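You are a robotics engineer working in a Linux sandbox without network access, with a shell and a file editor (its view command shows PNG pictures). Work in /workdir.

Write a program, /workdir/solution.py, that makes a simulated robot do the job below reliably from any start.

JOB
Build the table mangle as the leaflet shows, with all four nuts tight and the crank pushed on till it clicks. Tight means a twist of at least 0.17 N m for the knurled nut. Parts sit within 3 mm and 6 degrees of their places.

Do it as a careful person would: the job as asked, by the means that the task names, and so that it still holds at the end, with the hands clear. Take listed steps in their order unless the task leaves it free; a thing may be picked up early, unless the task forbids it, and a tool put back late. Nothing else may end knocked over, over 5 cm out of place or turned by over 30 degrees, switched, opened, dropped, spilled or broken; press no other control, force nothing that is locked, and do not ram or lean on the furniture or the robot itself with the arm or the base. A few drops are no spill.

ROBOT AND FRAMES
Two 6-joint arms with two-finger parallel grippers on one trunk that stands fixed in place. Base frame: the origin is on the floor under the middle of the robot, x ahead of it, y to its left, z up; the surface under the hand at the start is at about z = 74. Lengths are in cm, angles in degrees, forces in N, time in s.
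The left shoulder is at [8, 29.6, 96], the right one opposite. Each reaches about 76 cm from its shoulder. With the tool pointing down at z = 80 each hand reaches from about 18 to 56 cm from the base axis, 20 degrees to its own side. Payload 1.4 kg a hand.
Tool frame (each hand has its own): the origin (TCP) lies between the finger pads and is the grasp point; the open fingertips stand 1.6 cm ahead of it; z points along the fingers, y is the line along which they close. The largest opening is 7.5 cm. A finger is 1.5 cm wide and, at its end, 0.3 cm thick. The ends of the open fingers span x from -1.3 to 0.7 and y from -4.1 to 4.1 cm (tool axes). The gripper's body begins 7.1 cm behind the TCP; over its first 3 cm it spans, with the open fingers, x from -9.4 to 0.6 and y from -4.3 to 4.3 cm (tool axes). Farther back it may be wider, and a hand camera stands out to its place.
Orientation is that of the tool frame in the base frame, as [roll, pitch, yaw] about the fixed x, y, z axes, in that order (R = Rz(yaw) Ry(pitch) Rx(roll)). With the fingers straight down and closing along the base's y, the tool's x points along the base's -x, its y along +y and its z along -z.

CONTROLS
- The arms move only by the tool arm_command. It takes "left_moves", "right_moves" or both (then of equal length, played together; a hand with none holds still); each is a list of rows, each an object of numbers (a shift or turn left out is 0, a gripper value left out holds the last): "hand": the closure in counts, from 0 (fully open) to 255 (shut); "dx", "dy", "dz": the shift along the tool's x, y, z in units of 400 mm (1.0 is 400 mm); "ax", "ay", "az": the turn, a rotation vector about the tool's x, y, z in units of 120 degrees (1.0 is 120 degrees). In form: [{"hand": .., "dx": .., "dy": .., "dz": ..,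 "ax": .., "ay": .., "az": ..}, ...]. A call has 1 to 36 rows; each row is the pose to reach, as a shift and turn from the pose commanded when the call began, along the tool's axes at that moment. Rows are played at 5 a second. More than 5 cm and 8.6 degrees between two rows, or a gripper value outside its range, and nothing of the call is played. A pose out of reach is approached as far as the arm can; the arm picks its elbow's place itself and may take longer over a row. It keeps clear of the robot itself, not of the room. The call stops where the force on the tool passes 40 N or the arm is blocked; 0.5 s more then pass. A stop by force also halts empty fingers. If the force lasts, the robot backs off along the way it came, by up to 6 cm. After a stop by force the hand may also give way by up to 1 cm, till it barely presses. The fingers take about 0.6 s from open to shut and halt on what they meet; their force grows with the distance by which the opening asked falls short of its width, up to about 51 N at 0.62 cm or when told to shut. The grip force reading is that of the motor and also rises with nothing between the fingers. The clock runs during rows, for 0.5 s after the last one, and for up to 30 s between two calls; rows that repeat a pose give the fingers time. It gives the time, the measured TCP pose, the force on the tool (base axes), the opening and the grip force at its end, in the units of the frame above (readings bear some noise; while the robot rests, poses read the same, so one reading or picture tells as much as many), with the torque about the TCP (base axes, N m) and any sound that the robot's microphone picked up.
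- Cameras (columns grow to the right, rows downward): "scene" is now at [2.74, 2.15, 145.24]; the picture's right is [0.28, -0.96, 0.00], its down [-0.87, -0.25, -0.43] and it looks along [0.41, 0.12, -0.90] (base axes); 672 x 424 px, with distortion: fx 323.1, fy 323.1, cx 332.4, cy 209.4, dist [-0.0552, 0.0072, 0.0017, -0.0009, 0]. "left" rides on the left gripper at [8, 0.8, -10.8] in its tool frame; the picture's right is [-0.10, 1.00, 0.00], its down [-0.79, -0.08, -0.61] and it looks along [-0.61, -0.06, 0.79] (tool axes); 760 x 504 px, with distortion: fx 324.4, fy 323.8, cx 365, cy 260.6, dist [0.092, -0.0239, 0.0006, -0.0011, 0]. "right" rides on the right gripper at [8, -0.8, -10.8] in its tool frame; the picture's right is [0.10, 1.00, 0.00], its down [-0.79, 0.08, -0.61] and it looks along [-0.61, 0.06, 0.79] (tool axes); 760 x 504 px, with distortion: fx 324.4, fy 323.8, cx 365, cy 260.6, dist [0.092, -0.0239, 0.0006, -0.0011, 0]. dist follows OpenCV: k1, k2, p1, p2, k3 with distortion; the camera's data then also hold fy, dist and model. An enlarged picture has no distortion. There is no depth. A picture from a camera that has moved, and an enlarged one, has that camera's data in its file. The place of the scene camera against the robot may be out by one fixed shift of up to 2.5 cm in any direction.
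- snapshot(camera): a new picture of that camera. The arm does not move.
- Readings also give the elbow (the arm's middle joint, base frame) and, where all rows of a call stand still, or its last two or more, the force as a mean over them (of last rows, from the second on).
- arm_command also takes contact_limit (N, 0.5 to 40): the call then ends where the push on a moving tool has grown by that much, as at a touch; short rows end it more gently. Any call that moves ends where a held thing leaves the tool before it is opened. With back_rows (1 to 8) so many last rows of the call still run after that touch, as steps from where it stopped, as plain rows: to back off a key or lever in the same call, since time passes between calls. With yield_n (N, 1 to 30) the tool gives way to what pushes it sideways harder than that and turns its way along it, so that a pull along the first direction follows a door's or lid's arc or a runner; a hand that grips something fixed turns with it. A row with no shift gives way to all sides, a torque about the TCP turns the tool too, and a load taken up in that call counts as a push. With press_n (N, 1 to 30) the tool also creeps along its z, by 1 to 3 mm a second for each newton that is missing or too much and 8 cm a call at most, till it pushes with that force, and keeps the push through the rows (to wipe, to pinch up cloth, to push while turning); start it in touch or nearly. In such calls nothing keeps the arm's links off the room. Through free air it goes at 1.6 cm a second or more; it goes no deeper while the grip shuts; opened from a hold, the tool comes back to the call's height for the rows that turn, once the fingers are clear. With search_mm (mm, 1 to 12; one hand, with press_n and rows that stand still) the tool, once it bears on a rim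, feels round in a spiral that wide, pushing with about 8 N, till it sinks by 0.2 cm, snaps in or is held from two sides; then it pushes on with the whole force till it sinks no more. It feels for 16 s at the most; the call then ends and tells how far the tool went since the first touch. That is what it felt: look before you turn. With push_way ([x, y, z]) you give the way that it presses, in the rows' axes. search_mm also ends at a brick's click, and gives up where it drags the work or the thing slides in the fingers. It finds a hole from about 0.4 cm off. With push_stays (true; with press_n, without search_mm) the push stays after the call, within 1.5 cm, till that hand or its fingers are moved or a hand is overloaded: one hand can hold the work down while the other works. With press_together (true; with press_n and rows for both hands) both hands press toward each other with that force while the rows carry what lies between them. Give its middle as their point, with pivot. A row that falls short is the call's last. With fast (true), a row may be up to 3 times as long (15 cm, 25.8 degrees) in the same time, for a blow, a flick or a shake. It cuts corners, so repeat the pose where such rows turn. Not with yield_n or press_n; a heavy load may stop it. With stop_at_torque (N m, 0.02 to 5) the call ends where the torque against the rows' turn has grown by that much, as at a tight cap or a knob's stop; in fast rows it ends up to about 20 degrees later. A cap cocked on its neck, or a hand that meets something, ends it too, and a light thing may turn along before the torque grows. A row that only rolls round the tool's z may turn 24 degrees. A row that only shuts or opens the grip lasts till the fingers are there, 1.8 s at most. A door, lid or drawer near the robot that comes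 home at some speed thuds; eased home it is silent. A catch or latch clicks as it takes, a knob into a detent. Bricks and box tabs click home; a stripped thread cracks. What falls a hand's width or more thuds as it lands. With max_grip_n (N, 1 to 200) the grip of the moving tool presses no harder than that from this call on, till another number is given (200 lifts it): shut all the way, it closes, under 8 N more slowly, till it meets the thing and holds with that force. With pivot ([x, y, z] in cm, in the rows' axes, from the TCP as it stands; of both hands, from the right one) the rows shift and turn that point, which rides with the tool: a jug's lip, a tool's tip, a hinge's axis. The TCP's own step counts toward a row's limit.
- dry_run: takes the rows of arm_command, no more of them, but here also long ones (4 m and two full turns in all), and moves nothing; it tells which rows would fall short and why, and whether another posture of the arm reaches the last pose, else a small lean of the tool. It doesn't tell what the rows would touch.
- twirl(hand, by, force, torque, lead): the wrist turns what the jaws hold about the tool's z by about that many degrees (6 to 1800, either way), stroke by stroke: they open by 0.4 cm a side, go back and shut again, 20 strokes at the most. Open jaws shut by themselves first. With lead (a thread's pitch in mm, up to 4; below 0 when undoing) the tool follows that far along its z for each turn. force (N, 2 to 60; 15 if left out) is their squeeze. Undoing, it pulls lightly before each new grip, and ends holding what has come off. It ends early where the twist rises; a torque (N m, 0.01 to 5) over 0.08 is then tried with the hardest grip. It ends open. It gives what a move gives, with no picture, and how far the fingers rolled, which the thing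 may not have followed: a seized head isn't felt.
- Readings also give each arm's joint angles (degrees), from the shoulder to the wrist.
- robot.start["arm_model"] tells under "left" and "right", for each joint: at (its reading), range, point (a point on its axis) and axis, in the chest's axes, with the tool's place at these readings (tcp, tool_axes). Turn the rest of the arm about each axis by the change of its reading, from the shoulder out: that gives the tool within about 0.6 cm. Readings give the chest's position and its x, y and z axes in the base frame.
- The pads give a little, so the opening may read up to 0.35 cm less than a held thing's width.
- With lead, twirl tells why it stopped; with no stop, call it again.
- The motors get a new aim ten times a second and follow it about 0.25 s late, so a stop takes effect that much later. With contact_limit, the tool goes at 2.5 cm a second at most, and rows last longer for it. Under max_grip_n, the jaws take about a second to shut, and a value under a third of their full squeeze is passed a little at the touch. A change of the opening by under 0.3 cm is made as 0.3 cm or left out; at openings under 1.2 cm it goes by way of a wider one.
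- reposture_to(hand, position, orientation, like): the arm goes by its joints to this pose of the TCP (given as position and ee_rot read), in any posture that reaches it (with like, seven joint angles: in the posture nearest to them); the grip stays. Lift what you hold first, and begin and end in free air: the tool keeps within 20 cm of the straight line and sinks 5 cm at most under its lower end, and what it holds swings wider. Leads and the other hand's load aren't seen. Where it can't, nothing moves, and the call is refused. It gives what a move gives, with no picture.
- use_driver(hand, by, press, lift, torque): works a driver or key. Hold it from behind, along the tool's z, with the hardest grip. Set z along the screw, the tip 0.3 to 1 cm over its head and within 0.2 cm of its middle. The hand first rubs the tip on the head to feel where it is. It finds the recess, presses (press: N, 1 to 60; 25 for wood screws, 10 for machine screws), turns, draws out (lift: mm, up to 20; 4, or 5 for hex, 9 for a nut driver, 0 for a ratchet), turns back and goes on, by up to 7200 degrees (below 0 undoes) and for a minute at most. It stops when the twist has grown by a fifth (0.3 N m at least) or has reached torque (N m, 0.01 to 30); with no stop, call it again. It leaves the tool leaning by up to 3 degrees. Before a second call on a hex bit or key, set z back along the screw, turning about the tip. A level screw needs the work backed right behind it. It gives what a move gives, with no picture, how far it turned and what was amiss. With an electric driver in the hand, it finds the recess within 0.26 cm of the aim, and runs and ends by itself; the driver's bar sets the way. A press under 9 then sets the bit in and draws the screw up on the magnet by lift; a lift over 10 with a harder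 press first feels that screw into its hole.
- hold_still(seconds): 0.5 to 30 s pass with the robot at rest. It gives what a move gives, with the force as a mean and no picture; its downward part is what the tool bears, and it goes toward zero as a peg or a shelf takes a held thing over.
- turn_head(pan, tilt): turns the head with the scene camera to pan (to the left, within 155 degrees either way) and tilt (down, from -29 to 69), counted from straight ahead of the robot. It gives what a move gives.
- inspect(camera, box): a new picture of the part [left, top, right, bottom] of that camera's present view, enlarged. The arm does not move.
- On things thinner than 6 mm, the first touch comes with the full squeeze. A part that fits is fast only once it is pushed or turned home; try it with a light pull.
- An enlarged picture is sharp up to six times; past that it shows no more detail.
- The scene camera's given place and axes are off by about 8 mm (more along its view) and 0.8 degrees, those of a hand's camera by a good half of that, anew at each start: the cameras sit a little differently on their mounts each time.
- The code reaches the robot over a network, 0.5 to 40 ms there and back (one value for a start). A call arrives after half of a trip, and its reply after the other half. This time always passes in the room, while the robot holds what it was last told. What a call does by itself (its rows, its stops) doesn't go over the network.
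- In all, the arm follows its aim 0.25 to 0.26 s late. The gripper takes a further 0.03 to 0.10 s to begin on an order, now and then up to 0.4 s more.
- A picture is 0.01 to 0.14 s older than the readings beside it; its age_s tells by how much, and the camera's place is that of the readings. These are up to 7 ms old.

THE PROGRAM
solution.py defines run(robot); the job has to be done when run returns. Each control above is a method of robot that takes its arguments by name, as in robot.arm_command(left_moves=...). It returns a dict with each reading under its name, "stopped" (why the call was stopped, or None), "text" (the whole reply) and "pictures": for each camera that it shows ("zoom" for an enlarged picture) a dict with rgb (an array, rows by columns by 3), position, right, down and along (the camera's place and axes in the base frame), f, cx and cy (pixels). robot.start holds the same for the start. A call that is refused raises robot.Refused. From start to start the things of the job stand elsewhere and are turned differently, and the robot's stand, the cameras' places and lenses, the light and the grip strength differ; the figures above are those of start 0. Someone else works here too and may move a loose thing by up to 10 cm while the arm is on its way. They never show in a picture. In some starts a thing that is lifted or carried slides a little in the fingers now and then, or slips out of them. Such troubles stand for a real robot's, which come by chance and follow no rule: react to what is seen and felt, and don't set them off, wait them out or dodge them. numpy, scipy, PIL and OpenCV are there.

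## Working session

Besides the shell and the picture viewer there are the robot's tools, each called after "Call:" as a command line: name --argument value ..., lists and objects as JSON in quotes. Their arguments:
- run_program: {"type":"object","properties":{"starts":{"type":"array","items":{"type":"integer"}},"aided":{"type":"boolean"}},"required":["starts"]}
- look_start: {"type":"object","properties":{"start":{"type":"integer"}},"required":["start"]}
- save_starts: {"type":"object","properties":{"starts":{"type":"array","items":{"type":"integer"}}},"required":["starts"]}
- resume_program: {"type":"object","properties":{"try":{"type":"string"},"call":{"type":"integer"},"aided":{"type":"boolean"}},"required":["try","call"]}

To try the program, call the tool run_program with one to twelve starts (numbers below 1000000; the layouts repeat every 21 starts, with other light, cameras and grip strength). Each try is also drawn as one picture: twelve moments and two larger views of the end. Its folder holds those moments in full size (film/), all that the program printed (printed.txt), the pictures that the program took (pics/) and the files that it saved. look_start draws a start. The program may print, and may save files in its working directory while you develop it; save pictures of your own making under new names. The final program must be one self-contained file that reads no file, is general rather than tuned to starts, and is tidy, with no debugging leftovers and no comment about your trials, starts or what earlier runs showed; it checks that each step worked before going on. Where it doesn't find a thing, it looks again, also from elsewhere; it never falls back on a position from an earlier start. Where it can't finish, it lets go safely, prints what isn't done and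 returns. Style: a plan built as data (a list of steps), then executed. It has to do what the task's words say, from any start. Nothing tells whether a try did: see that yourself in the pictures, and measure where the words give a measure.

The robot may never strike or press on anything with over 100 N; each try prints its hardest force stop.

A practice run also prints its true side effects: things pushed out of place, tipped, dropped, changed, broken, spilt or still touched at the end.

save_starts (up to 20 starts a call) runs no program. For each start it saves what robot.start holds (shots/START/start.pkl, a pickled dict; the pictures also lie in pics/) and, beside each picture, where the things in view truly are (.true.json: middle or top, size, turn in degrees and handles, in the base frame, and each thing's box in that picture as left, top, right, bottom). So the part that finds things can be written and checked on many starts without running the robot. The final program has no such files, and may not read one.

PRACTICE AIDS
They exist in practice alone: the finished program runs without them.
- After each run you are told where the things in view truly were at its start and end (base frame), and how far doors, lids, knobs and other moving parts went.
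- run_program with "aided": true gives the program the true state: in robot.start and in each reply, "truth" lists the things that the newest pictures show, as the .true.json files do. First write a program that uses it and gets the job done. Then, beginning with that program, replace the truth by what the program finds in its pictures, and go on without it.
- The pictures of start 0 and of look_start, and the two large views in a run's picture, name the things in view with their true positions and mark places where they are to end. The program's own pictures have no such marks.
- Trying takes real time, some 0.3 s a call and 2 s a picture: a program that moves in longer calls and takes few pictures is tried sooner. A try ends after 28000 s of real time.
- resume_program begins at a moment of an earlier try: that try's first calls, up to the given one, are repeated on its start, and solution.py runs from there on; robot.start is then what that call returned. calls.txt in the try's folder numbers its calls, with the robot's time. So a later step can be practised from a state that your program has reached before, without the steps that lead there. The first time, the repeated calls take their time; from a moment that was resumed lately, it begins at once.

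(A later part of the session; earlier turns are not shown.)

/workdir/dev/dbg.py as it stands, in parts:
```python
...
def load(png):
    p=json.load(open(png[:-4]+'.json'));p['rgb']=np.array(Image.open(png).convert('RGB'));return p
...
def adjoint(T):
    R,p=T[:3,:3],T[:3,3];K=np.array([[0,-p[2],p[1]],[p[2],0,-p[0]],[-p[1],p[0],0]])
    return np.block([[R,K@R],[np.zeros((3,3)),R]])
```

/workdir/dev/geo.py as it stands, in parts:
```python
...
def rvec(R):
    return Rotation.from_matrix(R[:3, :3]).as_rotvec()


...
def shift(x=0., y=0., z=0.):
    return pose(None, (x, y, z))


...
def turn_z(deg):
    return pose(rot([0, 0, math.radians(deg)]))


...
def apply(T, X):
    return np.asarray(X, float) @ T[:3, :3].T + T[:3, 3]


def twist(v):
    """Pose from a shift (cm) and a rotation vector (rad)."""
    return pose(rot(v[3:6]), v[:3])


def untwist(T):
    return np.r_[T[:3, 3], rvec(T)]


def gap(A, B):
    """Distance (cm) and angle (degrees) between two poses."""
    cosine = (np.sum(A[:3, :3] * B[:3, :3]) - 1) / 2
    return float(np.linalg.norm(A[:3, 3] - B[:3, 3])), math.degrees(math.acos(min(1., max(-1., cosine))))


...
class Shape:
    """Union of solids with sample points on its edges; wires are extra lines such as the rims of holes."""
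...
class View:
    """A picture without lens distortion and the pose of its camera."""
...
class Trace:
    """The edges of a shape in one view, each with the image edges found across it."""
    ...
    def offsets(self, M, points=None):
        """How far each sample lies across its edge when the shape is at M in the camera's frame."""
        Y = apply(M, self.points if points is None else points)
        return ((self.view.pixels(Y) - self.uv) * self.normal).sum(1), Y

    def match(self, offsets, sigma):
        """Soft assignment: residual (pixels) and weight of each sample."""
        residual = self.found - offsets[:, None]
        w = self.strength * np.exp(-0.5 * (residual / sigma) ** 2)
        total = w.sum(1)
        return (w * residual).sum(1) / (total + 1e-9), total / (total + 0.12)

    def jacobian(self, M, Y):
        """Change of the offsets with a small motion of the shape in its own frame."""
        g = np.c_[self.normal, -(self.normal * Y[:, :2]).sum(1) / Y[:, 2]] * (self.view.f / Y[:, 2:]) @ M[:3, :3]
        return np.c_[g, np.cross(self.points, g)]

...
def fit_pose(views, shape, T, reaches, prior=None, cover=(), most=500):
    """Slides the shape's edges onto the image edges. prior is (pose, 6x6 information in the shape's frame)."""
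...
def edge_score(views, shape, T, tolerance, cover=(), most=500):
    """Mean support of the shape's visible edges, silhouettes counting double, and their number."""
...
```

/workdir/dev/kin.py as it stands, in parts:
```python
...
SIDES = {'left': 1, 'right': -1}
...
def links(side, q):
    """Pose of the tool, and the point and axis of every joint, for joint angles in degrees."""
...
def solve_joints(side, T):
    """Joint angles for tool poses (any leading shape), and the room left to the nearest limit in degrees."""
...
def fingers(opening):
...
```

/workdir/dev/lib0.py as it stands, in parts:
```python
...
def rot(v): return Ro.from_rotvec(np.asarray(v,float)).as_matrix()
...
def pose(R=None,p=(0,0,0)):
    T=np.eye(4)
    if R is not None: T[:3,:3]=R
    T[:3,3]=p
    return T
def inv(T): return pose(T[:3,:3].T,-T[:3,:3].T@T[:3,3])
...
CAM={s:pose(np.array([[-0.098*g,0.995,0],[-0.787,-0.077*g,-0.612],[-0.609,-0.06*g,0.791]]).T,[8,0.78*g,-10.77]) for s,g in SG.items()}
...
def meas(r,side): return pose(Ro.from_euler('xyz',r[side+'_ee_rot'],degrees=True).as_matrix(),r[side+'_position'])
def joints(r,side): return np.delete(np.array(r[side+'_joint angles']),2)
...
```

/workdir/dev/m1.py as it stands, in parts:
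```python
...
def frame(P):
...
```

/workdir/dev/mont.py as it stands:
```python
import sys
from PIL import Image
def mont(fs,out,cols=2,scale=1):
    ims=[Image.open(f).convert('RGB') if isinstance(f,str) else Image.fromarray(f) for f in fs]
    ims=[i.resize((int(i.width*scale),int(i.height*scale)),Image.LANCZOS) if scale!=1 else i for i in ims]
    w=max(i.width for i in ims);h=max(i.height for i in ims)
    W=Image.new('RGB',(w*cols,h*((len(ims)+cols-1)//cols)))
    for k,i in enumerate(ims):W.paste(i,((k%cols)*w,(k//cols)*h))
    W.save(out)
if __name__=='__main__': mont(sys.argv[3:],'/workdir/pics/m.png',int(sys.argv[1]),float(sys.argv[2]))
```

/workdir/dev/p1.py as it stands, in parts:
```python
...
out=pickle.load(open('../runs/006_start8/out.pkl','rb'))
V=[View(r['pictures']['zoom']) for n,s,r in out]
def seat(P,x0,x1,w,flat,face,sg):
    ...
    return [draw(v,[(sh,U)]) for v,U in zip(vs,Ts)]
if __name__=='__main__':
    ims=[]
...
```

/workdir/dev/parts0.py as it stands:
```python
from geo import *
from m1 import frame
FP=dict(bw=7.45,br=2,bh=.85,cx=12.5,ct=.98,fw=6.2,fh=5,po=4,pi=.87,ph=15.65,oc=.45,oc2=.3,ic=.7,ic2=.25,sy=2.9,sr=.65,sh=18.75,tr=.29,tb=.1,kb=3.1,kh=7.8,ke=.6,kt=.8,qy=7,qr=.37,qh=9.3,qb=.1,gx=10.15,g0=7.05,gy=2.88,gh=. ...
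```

```bash
cd /workdir/dev; cat > a1.py <<'EOF'
from dbg import *
from kin import *
from parts0 import *
from lib0 import meas,CAM,joints
import sys,time
FR=Shape(*frame(FP));HS={}
def hand(w):
    w=round(w,1)
    if w not in HS:
        HS[w]=Shape(fingers(w),spacing=.12)
        sh=HS[w];k=(sh.points[:,2]>-5)&((sh.points[:,0]>-3)|(sh.points[:,2]>-3))
        HS[w]=Shape(fingers(w),layout=(sh.layout[0][k],sh.layout[1][k]))
    return HS[w]
def calibrate(side,obs):
    A=adjoint(inv(CAM[side]));W=A.T@np.diag([1/.25**2]*2+[1/.5**2]+[1/np.radians(.3)**2]*3)@A
    v,w=obs[-1];best=[]
    for a in(-.4,0,.4):
        for b in(-.4,0,.4):
            U=fit_pose([v],hand(w),pose(None,CAM[side][:3,:3]@[a,b,0]),(.6,.4,.2),prior=(np.eye(4),W))[0];best.append((edge_score([v],hand(w),U,.04)[0],U))
    T=max(best,key=lambda x:x[0])[1]
    for reach in(.2,.1,.06):
        tr=[Trace(v,hand(w),T,reach,(),900) for v,w in obs]
        for it in range(4):
            H=W.copy();g=W@untwist(inv(T))
            for t in tr:
                M=inv(t.view.T)@T;o,Y=t.offsets(M);s=max(1,.3*reach*t.scale);r,wt=t.match(o,s);wt=wt*t.contour/s**2;J=t.jacobian(M,Y);H+=J.T@(J*wt[:,None]);g+=J.T@(wt*r)
            T=T@twist(np.linalg.solve(H,g))
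    return inv(T)@CAM[side]
if __name__=='__main__':
  res={}
  for s,F in ((7,shift(46.8,14.6,74)@turn_z(167)),(11,shift(52.1,17.6,74)@turn_z(-88)),(28,shift(46.8,14.6,74)@turn_z(167))):
    out=pickle.load(open(f'../runs/010_start{s}/out.pkl','rb'))
    for side in SIDES:
        C=calibrate(side,[(View(p['pictures']['zoom'],CAM[side]),r[side+'_width']) for k,sd,r,p in out if k=='cal' and sd==side])
        d=untwist(inv(CAM[side])@C);print(s,side,'mount',d[:3],np.degrees(d[3:]))
        rows=[]
        for k,sd,r,p in out:
            if k!='frame' or sd!=side: continue
            T=meas(r,side);v=View(p['pictures']['zoom'],T@C);cov=[(hand(7.5),T,.15)]
            # search over camera rotations about the wrist
            c=[];Wp=apply(T,[-4.4,0,-16.6])
            for a in np.arange(-6,6.1,2):
                for b in np.arange(-6,6.1,2):
                    U=pose(None,Wp)@pose(rot(v.T[:3,:3]@np.radians([a,b,0])))@pose(None,-Wp)@F
                    c.append((edge_score([v],FR,U,.4,cov,150)[0],U))
            c.sort(key=lambda x:-x[0]);c2=[]
            for _,U in c[:8]:
                U=fit_pose([v],FR,U,(1.2,.8,.5,.3,.15),cover=cov,most=400,prior=(U,np.diag([1.]*3+[500]*3)))[0];c2.append((edge_score([v],FR,U,.06,cov)[0],U))
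            sc,U=max(c2,key=lambda x:x[0]);U=fit_pose([v],FR,U,(.2,.15,.1),cover=cov,most=1000)[0]
            Tt=F@inv(U)@T;q=joints(r,side);dq=solve_joints(side,Tt)[0]-solve_joints(side,T)[0]
            rows.append((q,T,Tt,sc,v,U,cov))
            if s==7: print('  %.2f'%sc,np.round(q),np.round(dq,1),np.round(Tt[:3,3]-T[:3,3],1),'%.1f'%gap(T,Tt)[1])
        res[s,side]=rows
  for rows in res.values():
      for r in rows: r[4]._smoothed={}
  pickle.dump(res,open('a1.pkl','wb'))
EOF
time python3 a1.py
```

```text
7 left mount [-0.12  0.2   0.58] [-0.29 -0.48 -0.38]
  0.63 [ 13. -24.  97.  78.  83.  13.] [-1.8 -1.6  2.  -1.2 -2.6  0. ] [-0.2 -0.  -0.2] 2.4
  0.62 [ 58. -25. 116.  57. 108.  87.] [ 0.5 -1.7  2.5 -1.2 -1.2  1.5] [-0.7  0.  -0.6] 1.9
  0.61 [ 58.  10.  79.  80. 118.  50.] [ 0.2 -1.5  3.6 -2.4 -1.3  1.9] [-0.6 -0.1 -0.9] 2.3
  0.63 [-50. -48. 130.  67.  53. -80.] [-5.6  0.7  0.9  0.4 -5.5 -3.8] [ 0.1  0.5 -0.1] 3.2
  0.67 [ 31. -26. 115.  58.  88.   9.] [-0.8 -1.9  2.4 -1.4 -2.   0.6] [-0.5 -0.  -0.4] 2.2
  0.69 [ 32.   2.  98.  58. 114. -50.] [-1.  -1.4  2.6 -2.2 -2.3  0.7] [-0.3  0.2 -0.8] 2.8
  0.68 [ 32.   2.  97.  58. 113. -51.] [-0.9 -1.5  2.7 -2.3 -2.2  0.7] [-0.3  0.1 -0.7] 2.7
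  0.68 [ 32.   3.  96.  59. 114. -50.] [-0.7 -1.6  2.9 -2.4 -2.2  0.7] [-0.3  0.  -0.8] 2.7
  0.64 [ 13. -17. 101.  68.  88. -50.] [-1.9 -1.6  2.3 -1.8 -2.8  0. ] [-0.2  0.1 -0.5] 2.7
  0.62 [-36. -14. 118.  77.  57. -10.] [-2.5  0.5  0.9 -1.1 -2.4 -1.3] [ 0.3  0.5 -0.2] 2.8
  0.67 [ -15.  -28.  110.   77.   65. -100.] [-3.4 -0.3  1.3 -0.6 -3.4 -1.6] [ 0.   0.3 -0.3] 2.8
  0.61 [ 37.   1.  91.  64. 109.  85.] [-0.3 -1.5  2.7 -1.9 -1.6  1.1] [-0.3 -0.1 -0.4] 2.2
  0.65 [  2.  10.  62.  80.  75. -86.] [-1.4 -0.9  2.  -1.5 -2.6  0.3] [-0.   0.2 -0.3] 2.6
  0.63 [30.  8. 76. 73. 89. 81.] [-0.6 -1.6  3.  -2.  -1.5  1. ] [-0.2  0.  -0.3] 2.1
  0.64 [30.  8. 76. 72. 89. 81.] [-0.7 -1.5  2.9 -1.9 -1.7  0.9] [-0.2  0.1 -0.2] 2.1
  0.64 [31.  7. 77. 73. 89. 82.] [-0.6 -1.5  3.  -2.1 -1.6  1. ] [-0.2  0.  -0.3] 2.1
  0.63 [11. -5. 91. 71. 84. 49.] [-1.3 -1.2  2.1 -1.7 -2.1  0.5] [-0.   0.1 -0.2] 2.4
  0.62 [-11. -23. 108.  72.  73. -36.] [-2.6 -0.7  1.5 -1.1 -3.1 -0.7] [ 0.   0.1 -0.3] 2.8
  0.63 [  9.  10.  82.  69.  73. -55.] [-1.3 -0.9  2.1 -1.6 -2.4  0.3] [-0.1  0.1 -0.3] 2.5
  0.65 [ 11. -23. 113.  68.  81. -54.] [-2.1 -1.4  2.1 -1.5 -2.6 -0.2] [-0.2  0.1 -0.5] 2.7
  0.64 [  6. -15. 111.  53.  75.  -4.] [-1.6 -1.3  2.2 -1.6 -2.7  0.1] [-0.2  0.1 -0.3] 2.5
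  0.68 [16.  6. 89. 60. 73. 18.] [-0.9 -1.3  2.4 -1.7 -2.   0.6] [-0.3  0.1 -0.1] 2.1
  0.67 [15.  5. 89. 61. 72. 18.] [-1.1 -0.4  0.9 -0.7 -2.1  0.4] [-0.   0.1  0. ] 2.1
  0.67 [16.  5. 90. 60. 73. 18.] [-1.  -1.   2.  -1.4 -1.9  0.7] [-0.2  0.1 -0.2] 2.2
  0.65 [18. -4. 91. 72. 92. 53.] [-1.1 -1.6  2.7 -2.1 -2.   0.5] [-0.1  0.  -0.3] 2.5
  0.62 [ -8. -14. 100.  76.  78. -40.] [-2.1 -0.8  1.8 -1.6 -2.9 -0.4] [ 0.1  0.1 -0.4] 2.8
  0.64 [-23.   3. 103.  74.  59. -58.] [-2.   0.3  1.  -1.3 -2.4 -0.5] [ 0.2  0.4 -0.4] 2.9
  0.64 [-19. -20. 114.  65.  62. -67.] [-2.8 -0.   1.1 -0.8 -3.3 -1. ] [ 0.   0.3 -0.2] 2.9
  0.64 [ 16. -32. 109.  72.  91.   7.] [-2.  -1.7  2.  -1.2 -2.9 -0.3] [-0.3 -0.1 -0.4] 2.5
  0.60 [-12.  -8. 104.  74.  51. -22.] [-2.2 -0.3  1.1 -0.4 -2.3 -0.9] [ 0.   0.4 -0. ] 2.4
  0.61 [-12.  -8. 104.  75.  50. -23.] [-2.3 -0.2  1.  -0.3 -2.4 -1.1] [ 0.   0.4 -0. ] 2.5
  0.60 [-12.  -8. 104.  75.  51. -22.] [-2.  -0.2  1.1 -0.4 -2.3 -0.9] [ 0.   0.3 -0.1] 2.4
  0.65 [ 30. -15. 102.  65.  99. -22.] [-0.9 -2.   2.9 -2.  -2.3  0.7] [-0.4 -0.1 -0.6] 2.6
  0.64 [ 52.   5.  86.  71. 120.  84.] [ 0.  -1.5  3.3 -2.2 -1.3  1.6] [-0.5 -0.1 -0.7] 2.2
7 right mount [0.12 0.07 0.07] [-0.1   0.13 -0.27]
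  0.53 [55. -3. 99. 46. 97. 39.] [ 1.6  1.   0.2 -0.3  2.4 -1.8] [-0.2  0.2 -0.7] 3.6
  0.54 [47. -0. 84. 72. 83. 94.] [ 2.1 -0.3  2.2 -1.8  2.7 -1.1] [-0.5  0.3 -1.1] 3.6
  0.62 [ 31. -14.  98.  56.  80. -40.] [ 1.9 -1.   2.4 -1.6  2.4 -1.5] [-0.2  0.2 -0.7] 3.2
  0.63 [  3.   0. 103.  64.  47. -45.] [ 0.9 -1.4  2.9 -2.8  1.2 -1.2] [-0.2  0.1 -0.8] 2.9
  0.61 [ 77.   8.  97.  49. 118.  82.] [ 1.3  2.   0.2 -0.7  2.4 -1.8] [-0.2  0.2 -1.3] 4.1
  0.61 [ 10. -37. 119.  70.  54.  -3.] [ 2.6 -2.1  2.7 -2.5  2.5  0.2] [-0.2  0.1 -0.9] 3.1
  0.62 [  9. -37. 119.  70.  54.  -4.] [ 2.5 -2.3  2.8 -2.6  2.5  0.4] [-0.2  0.1 -1. ] 3.0
  0.61 [  9. -36. 119.  71.  54.  -4.] [ 2.7 -2.2  2.7 -2.5  2.4  0.3] [-0.3  0.1 -0.9] 3.1
  0.61 [ 23. -14. 114.  50.  66. -18.] [ 1.2 -0.9  2.1 -1.7  1.7 -1.8] [-0.1 -0.  -0.7] 3.1
  0.63 [  4.   2. 103.  59.  53. -78.] [ 1.  -1.4  2.9 -2.6  1.3 -1. ] [-0.2  0.2 -0.7] 2.7
  0.64 [  -0.    8.   83.   76.   53. -110.] [ 0.9 -1.8  3.7 -2.7  1.  -1.4] [-0.3  0.4 -0.7] 2.7
  0.61 [40.  1. 95. 48. 79. 11.] [ 1.6 -0.3  2.2 -1.9  2.4 -1.8] [-0.2  0.1 -1. ] 3.4
  0.58 [ 30.  -3. 109.  52.  75.  26.] [ 1.4 -0.3  2.  -2.1  2.1 -1.4] [-0.1  0.  -1. ] 3.2
  0.61 [ 14.  15. 102.  50.  56.  -0.] [ 0.9 -0.6  2.4 -2.7  1.5 -1.4] [-0.2 -0.  -1. ] 2.9
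  0.63 [ 14.  15. 101.  51.  55.  -1.] [ 0.7 -0.4  2.2 -2.6  1.3 -1.6] [-0.1 -0.1 -1. ] 2.9
  0.60 [ 15.  15. 101.  51.  56.  -0.] [ 1.  -0.5  2.3 -2.6  1.5 -1.5] [-0.2  0.1 -1. ] 3.0
  0.60 [ 57. -16. 102.  64.  91. -12.] [ 2.4 -0.   2.  -1.7  2.8 -0.9] [-0.1  0.3 -0.8] 3.4
  0.59 [ 66. -50. 134.  56.  95.  26.] [ 4.9  0.1  1.6 -1.3  4.8  0.2] [-0.1  0.2 -0.7] 3.8
11 left mount [-0.12 -0.13 -0.37] [ 0.44 -0.25  0.16]
11 right mount [ 0.09  0.11 -0.79] [-0.13 -0.48  0.69]
28 left mount [-0.09  0.58 -0.07] [ 0.42  0.57 -0.07]
28 right mount [-0.19  0.16  0.27] [ 0.13 -0.2  -0.01]
real	3m31.721s
user	3m27.449s
sys	0m0.872s
```

```bash
cd /workdir/dev; cat > a2.py <<'EOF'
from dbg import *
from kin import *
from scipy.optimize import least_squares
res=pickle.load(open('a1.pkl','rb'))
def grav(side,q):
    T,P,A=links(side,q);g=np.array([0,0,-1.])
    ms=[((P[1]+P[2])/2,1.2,1),((P[2]+P[3])/2,1.,2),((P[3]+P[4])/2,.5,3),(P[4],.4,4),(apply(T,[-4.4,0,-9]),.7,5)]
    return np.array([sum(m*np.cross(c-P[j],g)@A[j] for c,m,l in ms if l>=j) for j in range(6)])*.0981
for (s,side),rows in res.items():
    rows=[r for r in rows if r[3]>.45]
    E=np.array([untwist(inv(r[1])@r[2]) for r in rows]);E[:,3:]*=57.3
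    B=np.array([np.r_[r[2][:3,3]-r[1][:3,3],57.3*rvec(r[2][:3,:3]@r[1][:3,:3].T)] for r in rows])
    print(s,side,len(rows),'tool',E.mean(0),E.std(0),'\n      base',B.mean(0),B.std(0))
    Q=[solve_joints(side,r[1])[0] for r in rows];G=[grav(side,q) for q in Q]
    def model(x,i,use):
        q=Q[i]+x[:6]*use[0]+x[6:12]*G[i]*use[1]
        return shift(x[18],x[19],0)@shift(46,15,0)@turn_z(x[20])@shift(-46,-15,0)@links(side,q)[0]@twist(x[12:18]*[1,1,1,1/57.3,1/57.3,1/57.3]*use[2])
    for use in((1,0,0),(1,1,0),(0,0,1),(1,0,1),(0,1,1),(1,1,1)):
        def f(x): return np.concatenate([untwist(inv(model(x,i,use))@r[2])*[10,10,10,286,286,286] for i,r in enumerate(rows)]+[x[:18]*.5,x[18:]*[20,20,3]])
        o=least_squares(f,np.zeros(21));e=o.fun[:6*len(rows)].reshape(-1,6)/[10,10,10,5,5,5]
        print('   ',use,'rms',np.sqrt((e**2).mean(0)),(np.round(o.x[:18],1).tolist() if use in((1,1,1),) else ''))
EOF
time python3 a2.py 2>&1 | cut -c1-220
```

```text
7 left 34 tool [ 0.253  0.042  0.183  0.914 -0.883 -1.423] [0.24  0.321 0.186 0.84  1.373 0.264] 
      base [-0.166  0.118 -0.354 -2.206 -0.268  0.741] [0.212 0.163 0.236 0.313 0.775 0.339]
    (1, 0, 0) rms [0.135 0.102 0.091 0.221 0.316 0.16 ] 
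    (1, 1, 0) rms [0.13  0.089 0.087 0.187 0.269 0.192] 
    (0, 0, 1) rms [0.195 0.216 0.178 0.885 1.173 0.313] 
    (1, 0, 1) rms [0.112 0.106 0.093 0.201 0.18  0.147] 
    (0, 1, 1) rms [0.194 0.256 0.187 0.754 1.082 0.215] 
    (1, 1, 1) rms [0.101 0.101 0.081 0.175 0.134 0.163] [-0.8, -0.8, 2.7, -2.8, -1.9, 0.7, -0.0, 0.1, -0.1, 0.6, -0.5, -0.0, 0.1, -0.0, -0.4, -0.1, -0.3, -0.7]
7 right 18 tool [ 0.437 -0.109  0.715  1.067 -0.181 -2.894] [0.213 0.33  0.143 0.446 0.759 0.303] 
      base [-0.204  0.138 -0.882 -1.718 -2.122  1.605] [0.086 0.118 0.168 0.483 0.309 0.226]
    (1, 0, 0) rms [0.225 0.135 0.108 0.173 0.326 0.232] 
    (1, 1, 0) rms [0.183 0.128 0.098 0.131 0.256 0.291] 
    (0, 0, 1) rms [0.173 0.222 0.118 0.441 0.633 0.307] 
    (1, 0, 1) rms [0.197 0.121 0.104 0.167 0.222 0.16 ] 
    (0, 1, 1) rms [0.145 0.136 0.089 0.367 0.501 0.118] 
    (1, 1, 1) rms [0.154 0.105 0.108 0.185 0.167 0.197] [0.6, 0.0, 0.6, -1.3, 1.1, -1.6, 0.0, 0.1, 0.1, 1.0, 0.4, 0.0, -0.1, -0.2, 0.2, 0.1, -0.5, -1.6]
11 left 34 tool [ 0.376  0.167  0.366 -0.378 -0.107  3.548] [0.202 0.312 0.107 0.313 0.475 0.31 ] 
      base [-0.265  0.035 -0.573  1.968 -0.954 -2.804] [0.152 0.098 0.143 0.366 0.514 0.341]
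    (1, 0, 0) rms [0.104 0.11  0.079 0.168 0.248 0.313] 
    (1, 1, 0) rms [0.101 0.103 0.072 0.167 0.193 0.33 ] 
    (0, 0, 1) rms [0.153 0.162 0.063 0.304 0.393 0.322] 
    (1, 0, 1) rms [0.098 0.098 0.079 0.184 0.186 0.29 ] 
    (0, 1, 1) rms [0.125 0.125 0.077 0.332 0.382 0.272] 
    (1, 1, 1) rms [0.09  0.093 0.074 0.182 0.157 0.306] [0.7, -0.5, 1.5, -1.6, 0.8, -1.7, 0.0, 0.0, 0.1, 0.3, -0.4, -0.0, -0.0, 0.2, -0.2, 0.0, -0.2, 1.7]
11 right 18 tool [ 0.618 -0.416  0.735  1.056  0.866 -2.274] [0.277 0.392 0.176 1.02  1.028 0.701] 
      base [-0.117 -0.221 -1.106 -2.431 -0.819  1.5  ] [0.114 0.129 0.199 0.638 0.533 0.327]
    (1, 0, 0) rms [0.245 0.135 0.133 0.142 0.289 0.297] 
    (1, 1, 0) rms [0.174 0.111 0.138 0.165 0.27  0.33 ] 
    (0, 0, 1) rms [0.241 0.223 0.151 1.043 0.992 0.697] 
    (1, 0, 1) rms [0.242 0.125 0.135 0.15  0.211 0.247] 
    (0, 1, 1) rms [0.148 0.108 0.118 0.473 0.686 0.241] 
    (1, 1, 1) rms [0.16  0.097 0.136 0.17  0.219 0.26 ] [0.4, 0.4, -3.9, 0.5, 1.5, -1.4, 0.0, 0.0, 0.7, 0.6, 0.6, -0.0, -0.0, -0.1, 0.3, -0.1, -0.5, -1.4]
28 left 34 tool [ 0.251  0.043  0.112  0.941 -0.864 -1.367] [0.247 0.306 0.195 0.809 1.364 0.26 ] 
      base [-0.177  0.13  -0.281 -2.185 -0.243  0.675] [0.226 0.172 0.248 0.322 0.764 0.324]
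    (1, 0, 0) rms [0.149 0.099 0.097 0.211 0.337 0.167] 
    (1, 1, 0) rms [0.143 0.088 0.095 0.192 0.281 0.188] 
    (0, 0, 1) rms [0.196 0.207 0.188 0.852 1.15  0.313] 
    (1, 0, 1) rms [0.117 0.109 0.099 0.195 0.2   0.155] 
    (0, 1, 1) rms [0.189 0.247 0.197 0.73  1.055 0.214] 
    (1, 1, 1) rms [0.104 0.105 0.089 0.183 0.141 0.16 ] [-0.8, -0.8, 2.2, -2.6, -1.9, 0.7, 0.0, 0.1, -0.0, 0.6, -0.5, 0.0, 0.1, -0.0, -0.4, -0.1, -0.3, -0.7]
28 right 18 tool [ 0.448 -0.125  0.736  1.129 -0.167 -2.826] [0.204 0.307 0.156 0.474 0.779 0.279] 
      base [-0.188  0.132 -0.903 -1.752 -2.108  1.518] [0.098 0.102 0.171 0.472 0.303 0.261]
    (1, 0, 0) rms [0.227 0.126 0.105 0.172 0.301 0.21 ] 
    (1, 1, 0) rms [0.184 0.113 0.104 0.117 0.221 0.262] 
    (0, 0, 1) rms [0.174 0.195 0.119 0.457 0.642 0.284] 
    (1, 0, 1) rms [0.196 0.107 0.106 0.162 0.203 0.152] 
    (0, 1, 1) rms [0.142 0.112 0.093 0.378 0.516 0.114] 
    (1, 1, 1) rms [0.154 0.093 0.113 0.164 0.146 0.181] [0.5, -0.0, -0.1, -1.2, 1.1, -1.6, 0.0, 0.1, 0.2, 0.9, 0.2, 0.0, -0.0, -0.2, 0.2, 0.1, -0.4, -1.6]
real	0m26.214s
user	0m25.329s
sys	0m0.426s
```

```bash
cd /workdir; ls; ls dev; wc -l dev/*.py; ls runs
```

```text
dev
pics
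runs
shots
solution.py
start0
__pycache__
a1.pkl
a1.py
a2.py
dbg.py
frame0.pkl
g1.py
g2.pkl
g2.py
geo.py
k0.py
kin.py
lib0.py
m1.py
m2.py
mont.py
p1.py
parts0.py
t1.py
t2.py
   56 dev/a1.py
   21 dev/a2.py
   81 dev/dbg.py
   15 dev/g1.py
   56 dev/g2.py
  383 dev/geo.py
   20 dev/k0.py
   72 dev/kin.py
   99 dev/lib0.py
   21 dev/m1.py
   13 dev/m2.py
   10 dev/mont.py
   46 dev/p1.py
    3 dev/parts0.py
   15 dev/t1.py
    6 dev/t2.py
  917 total
002_start0
003_start0
004_start8
005_start8
006_start8
007_start10
008_start10
009_start10
010_start11
010_start28
010_start7
```

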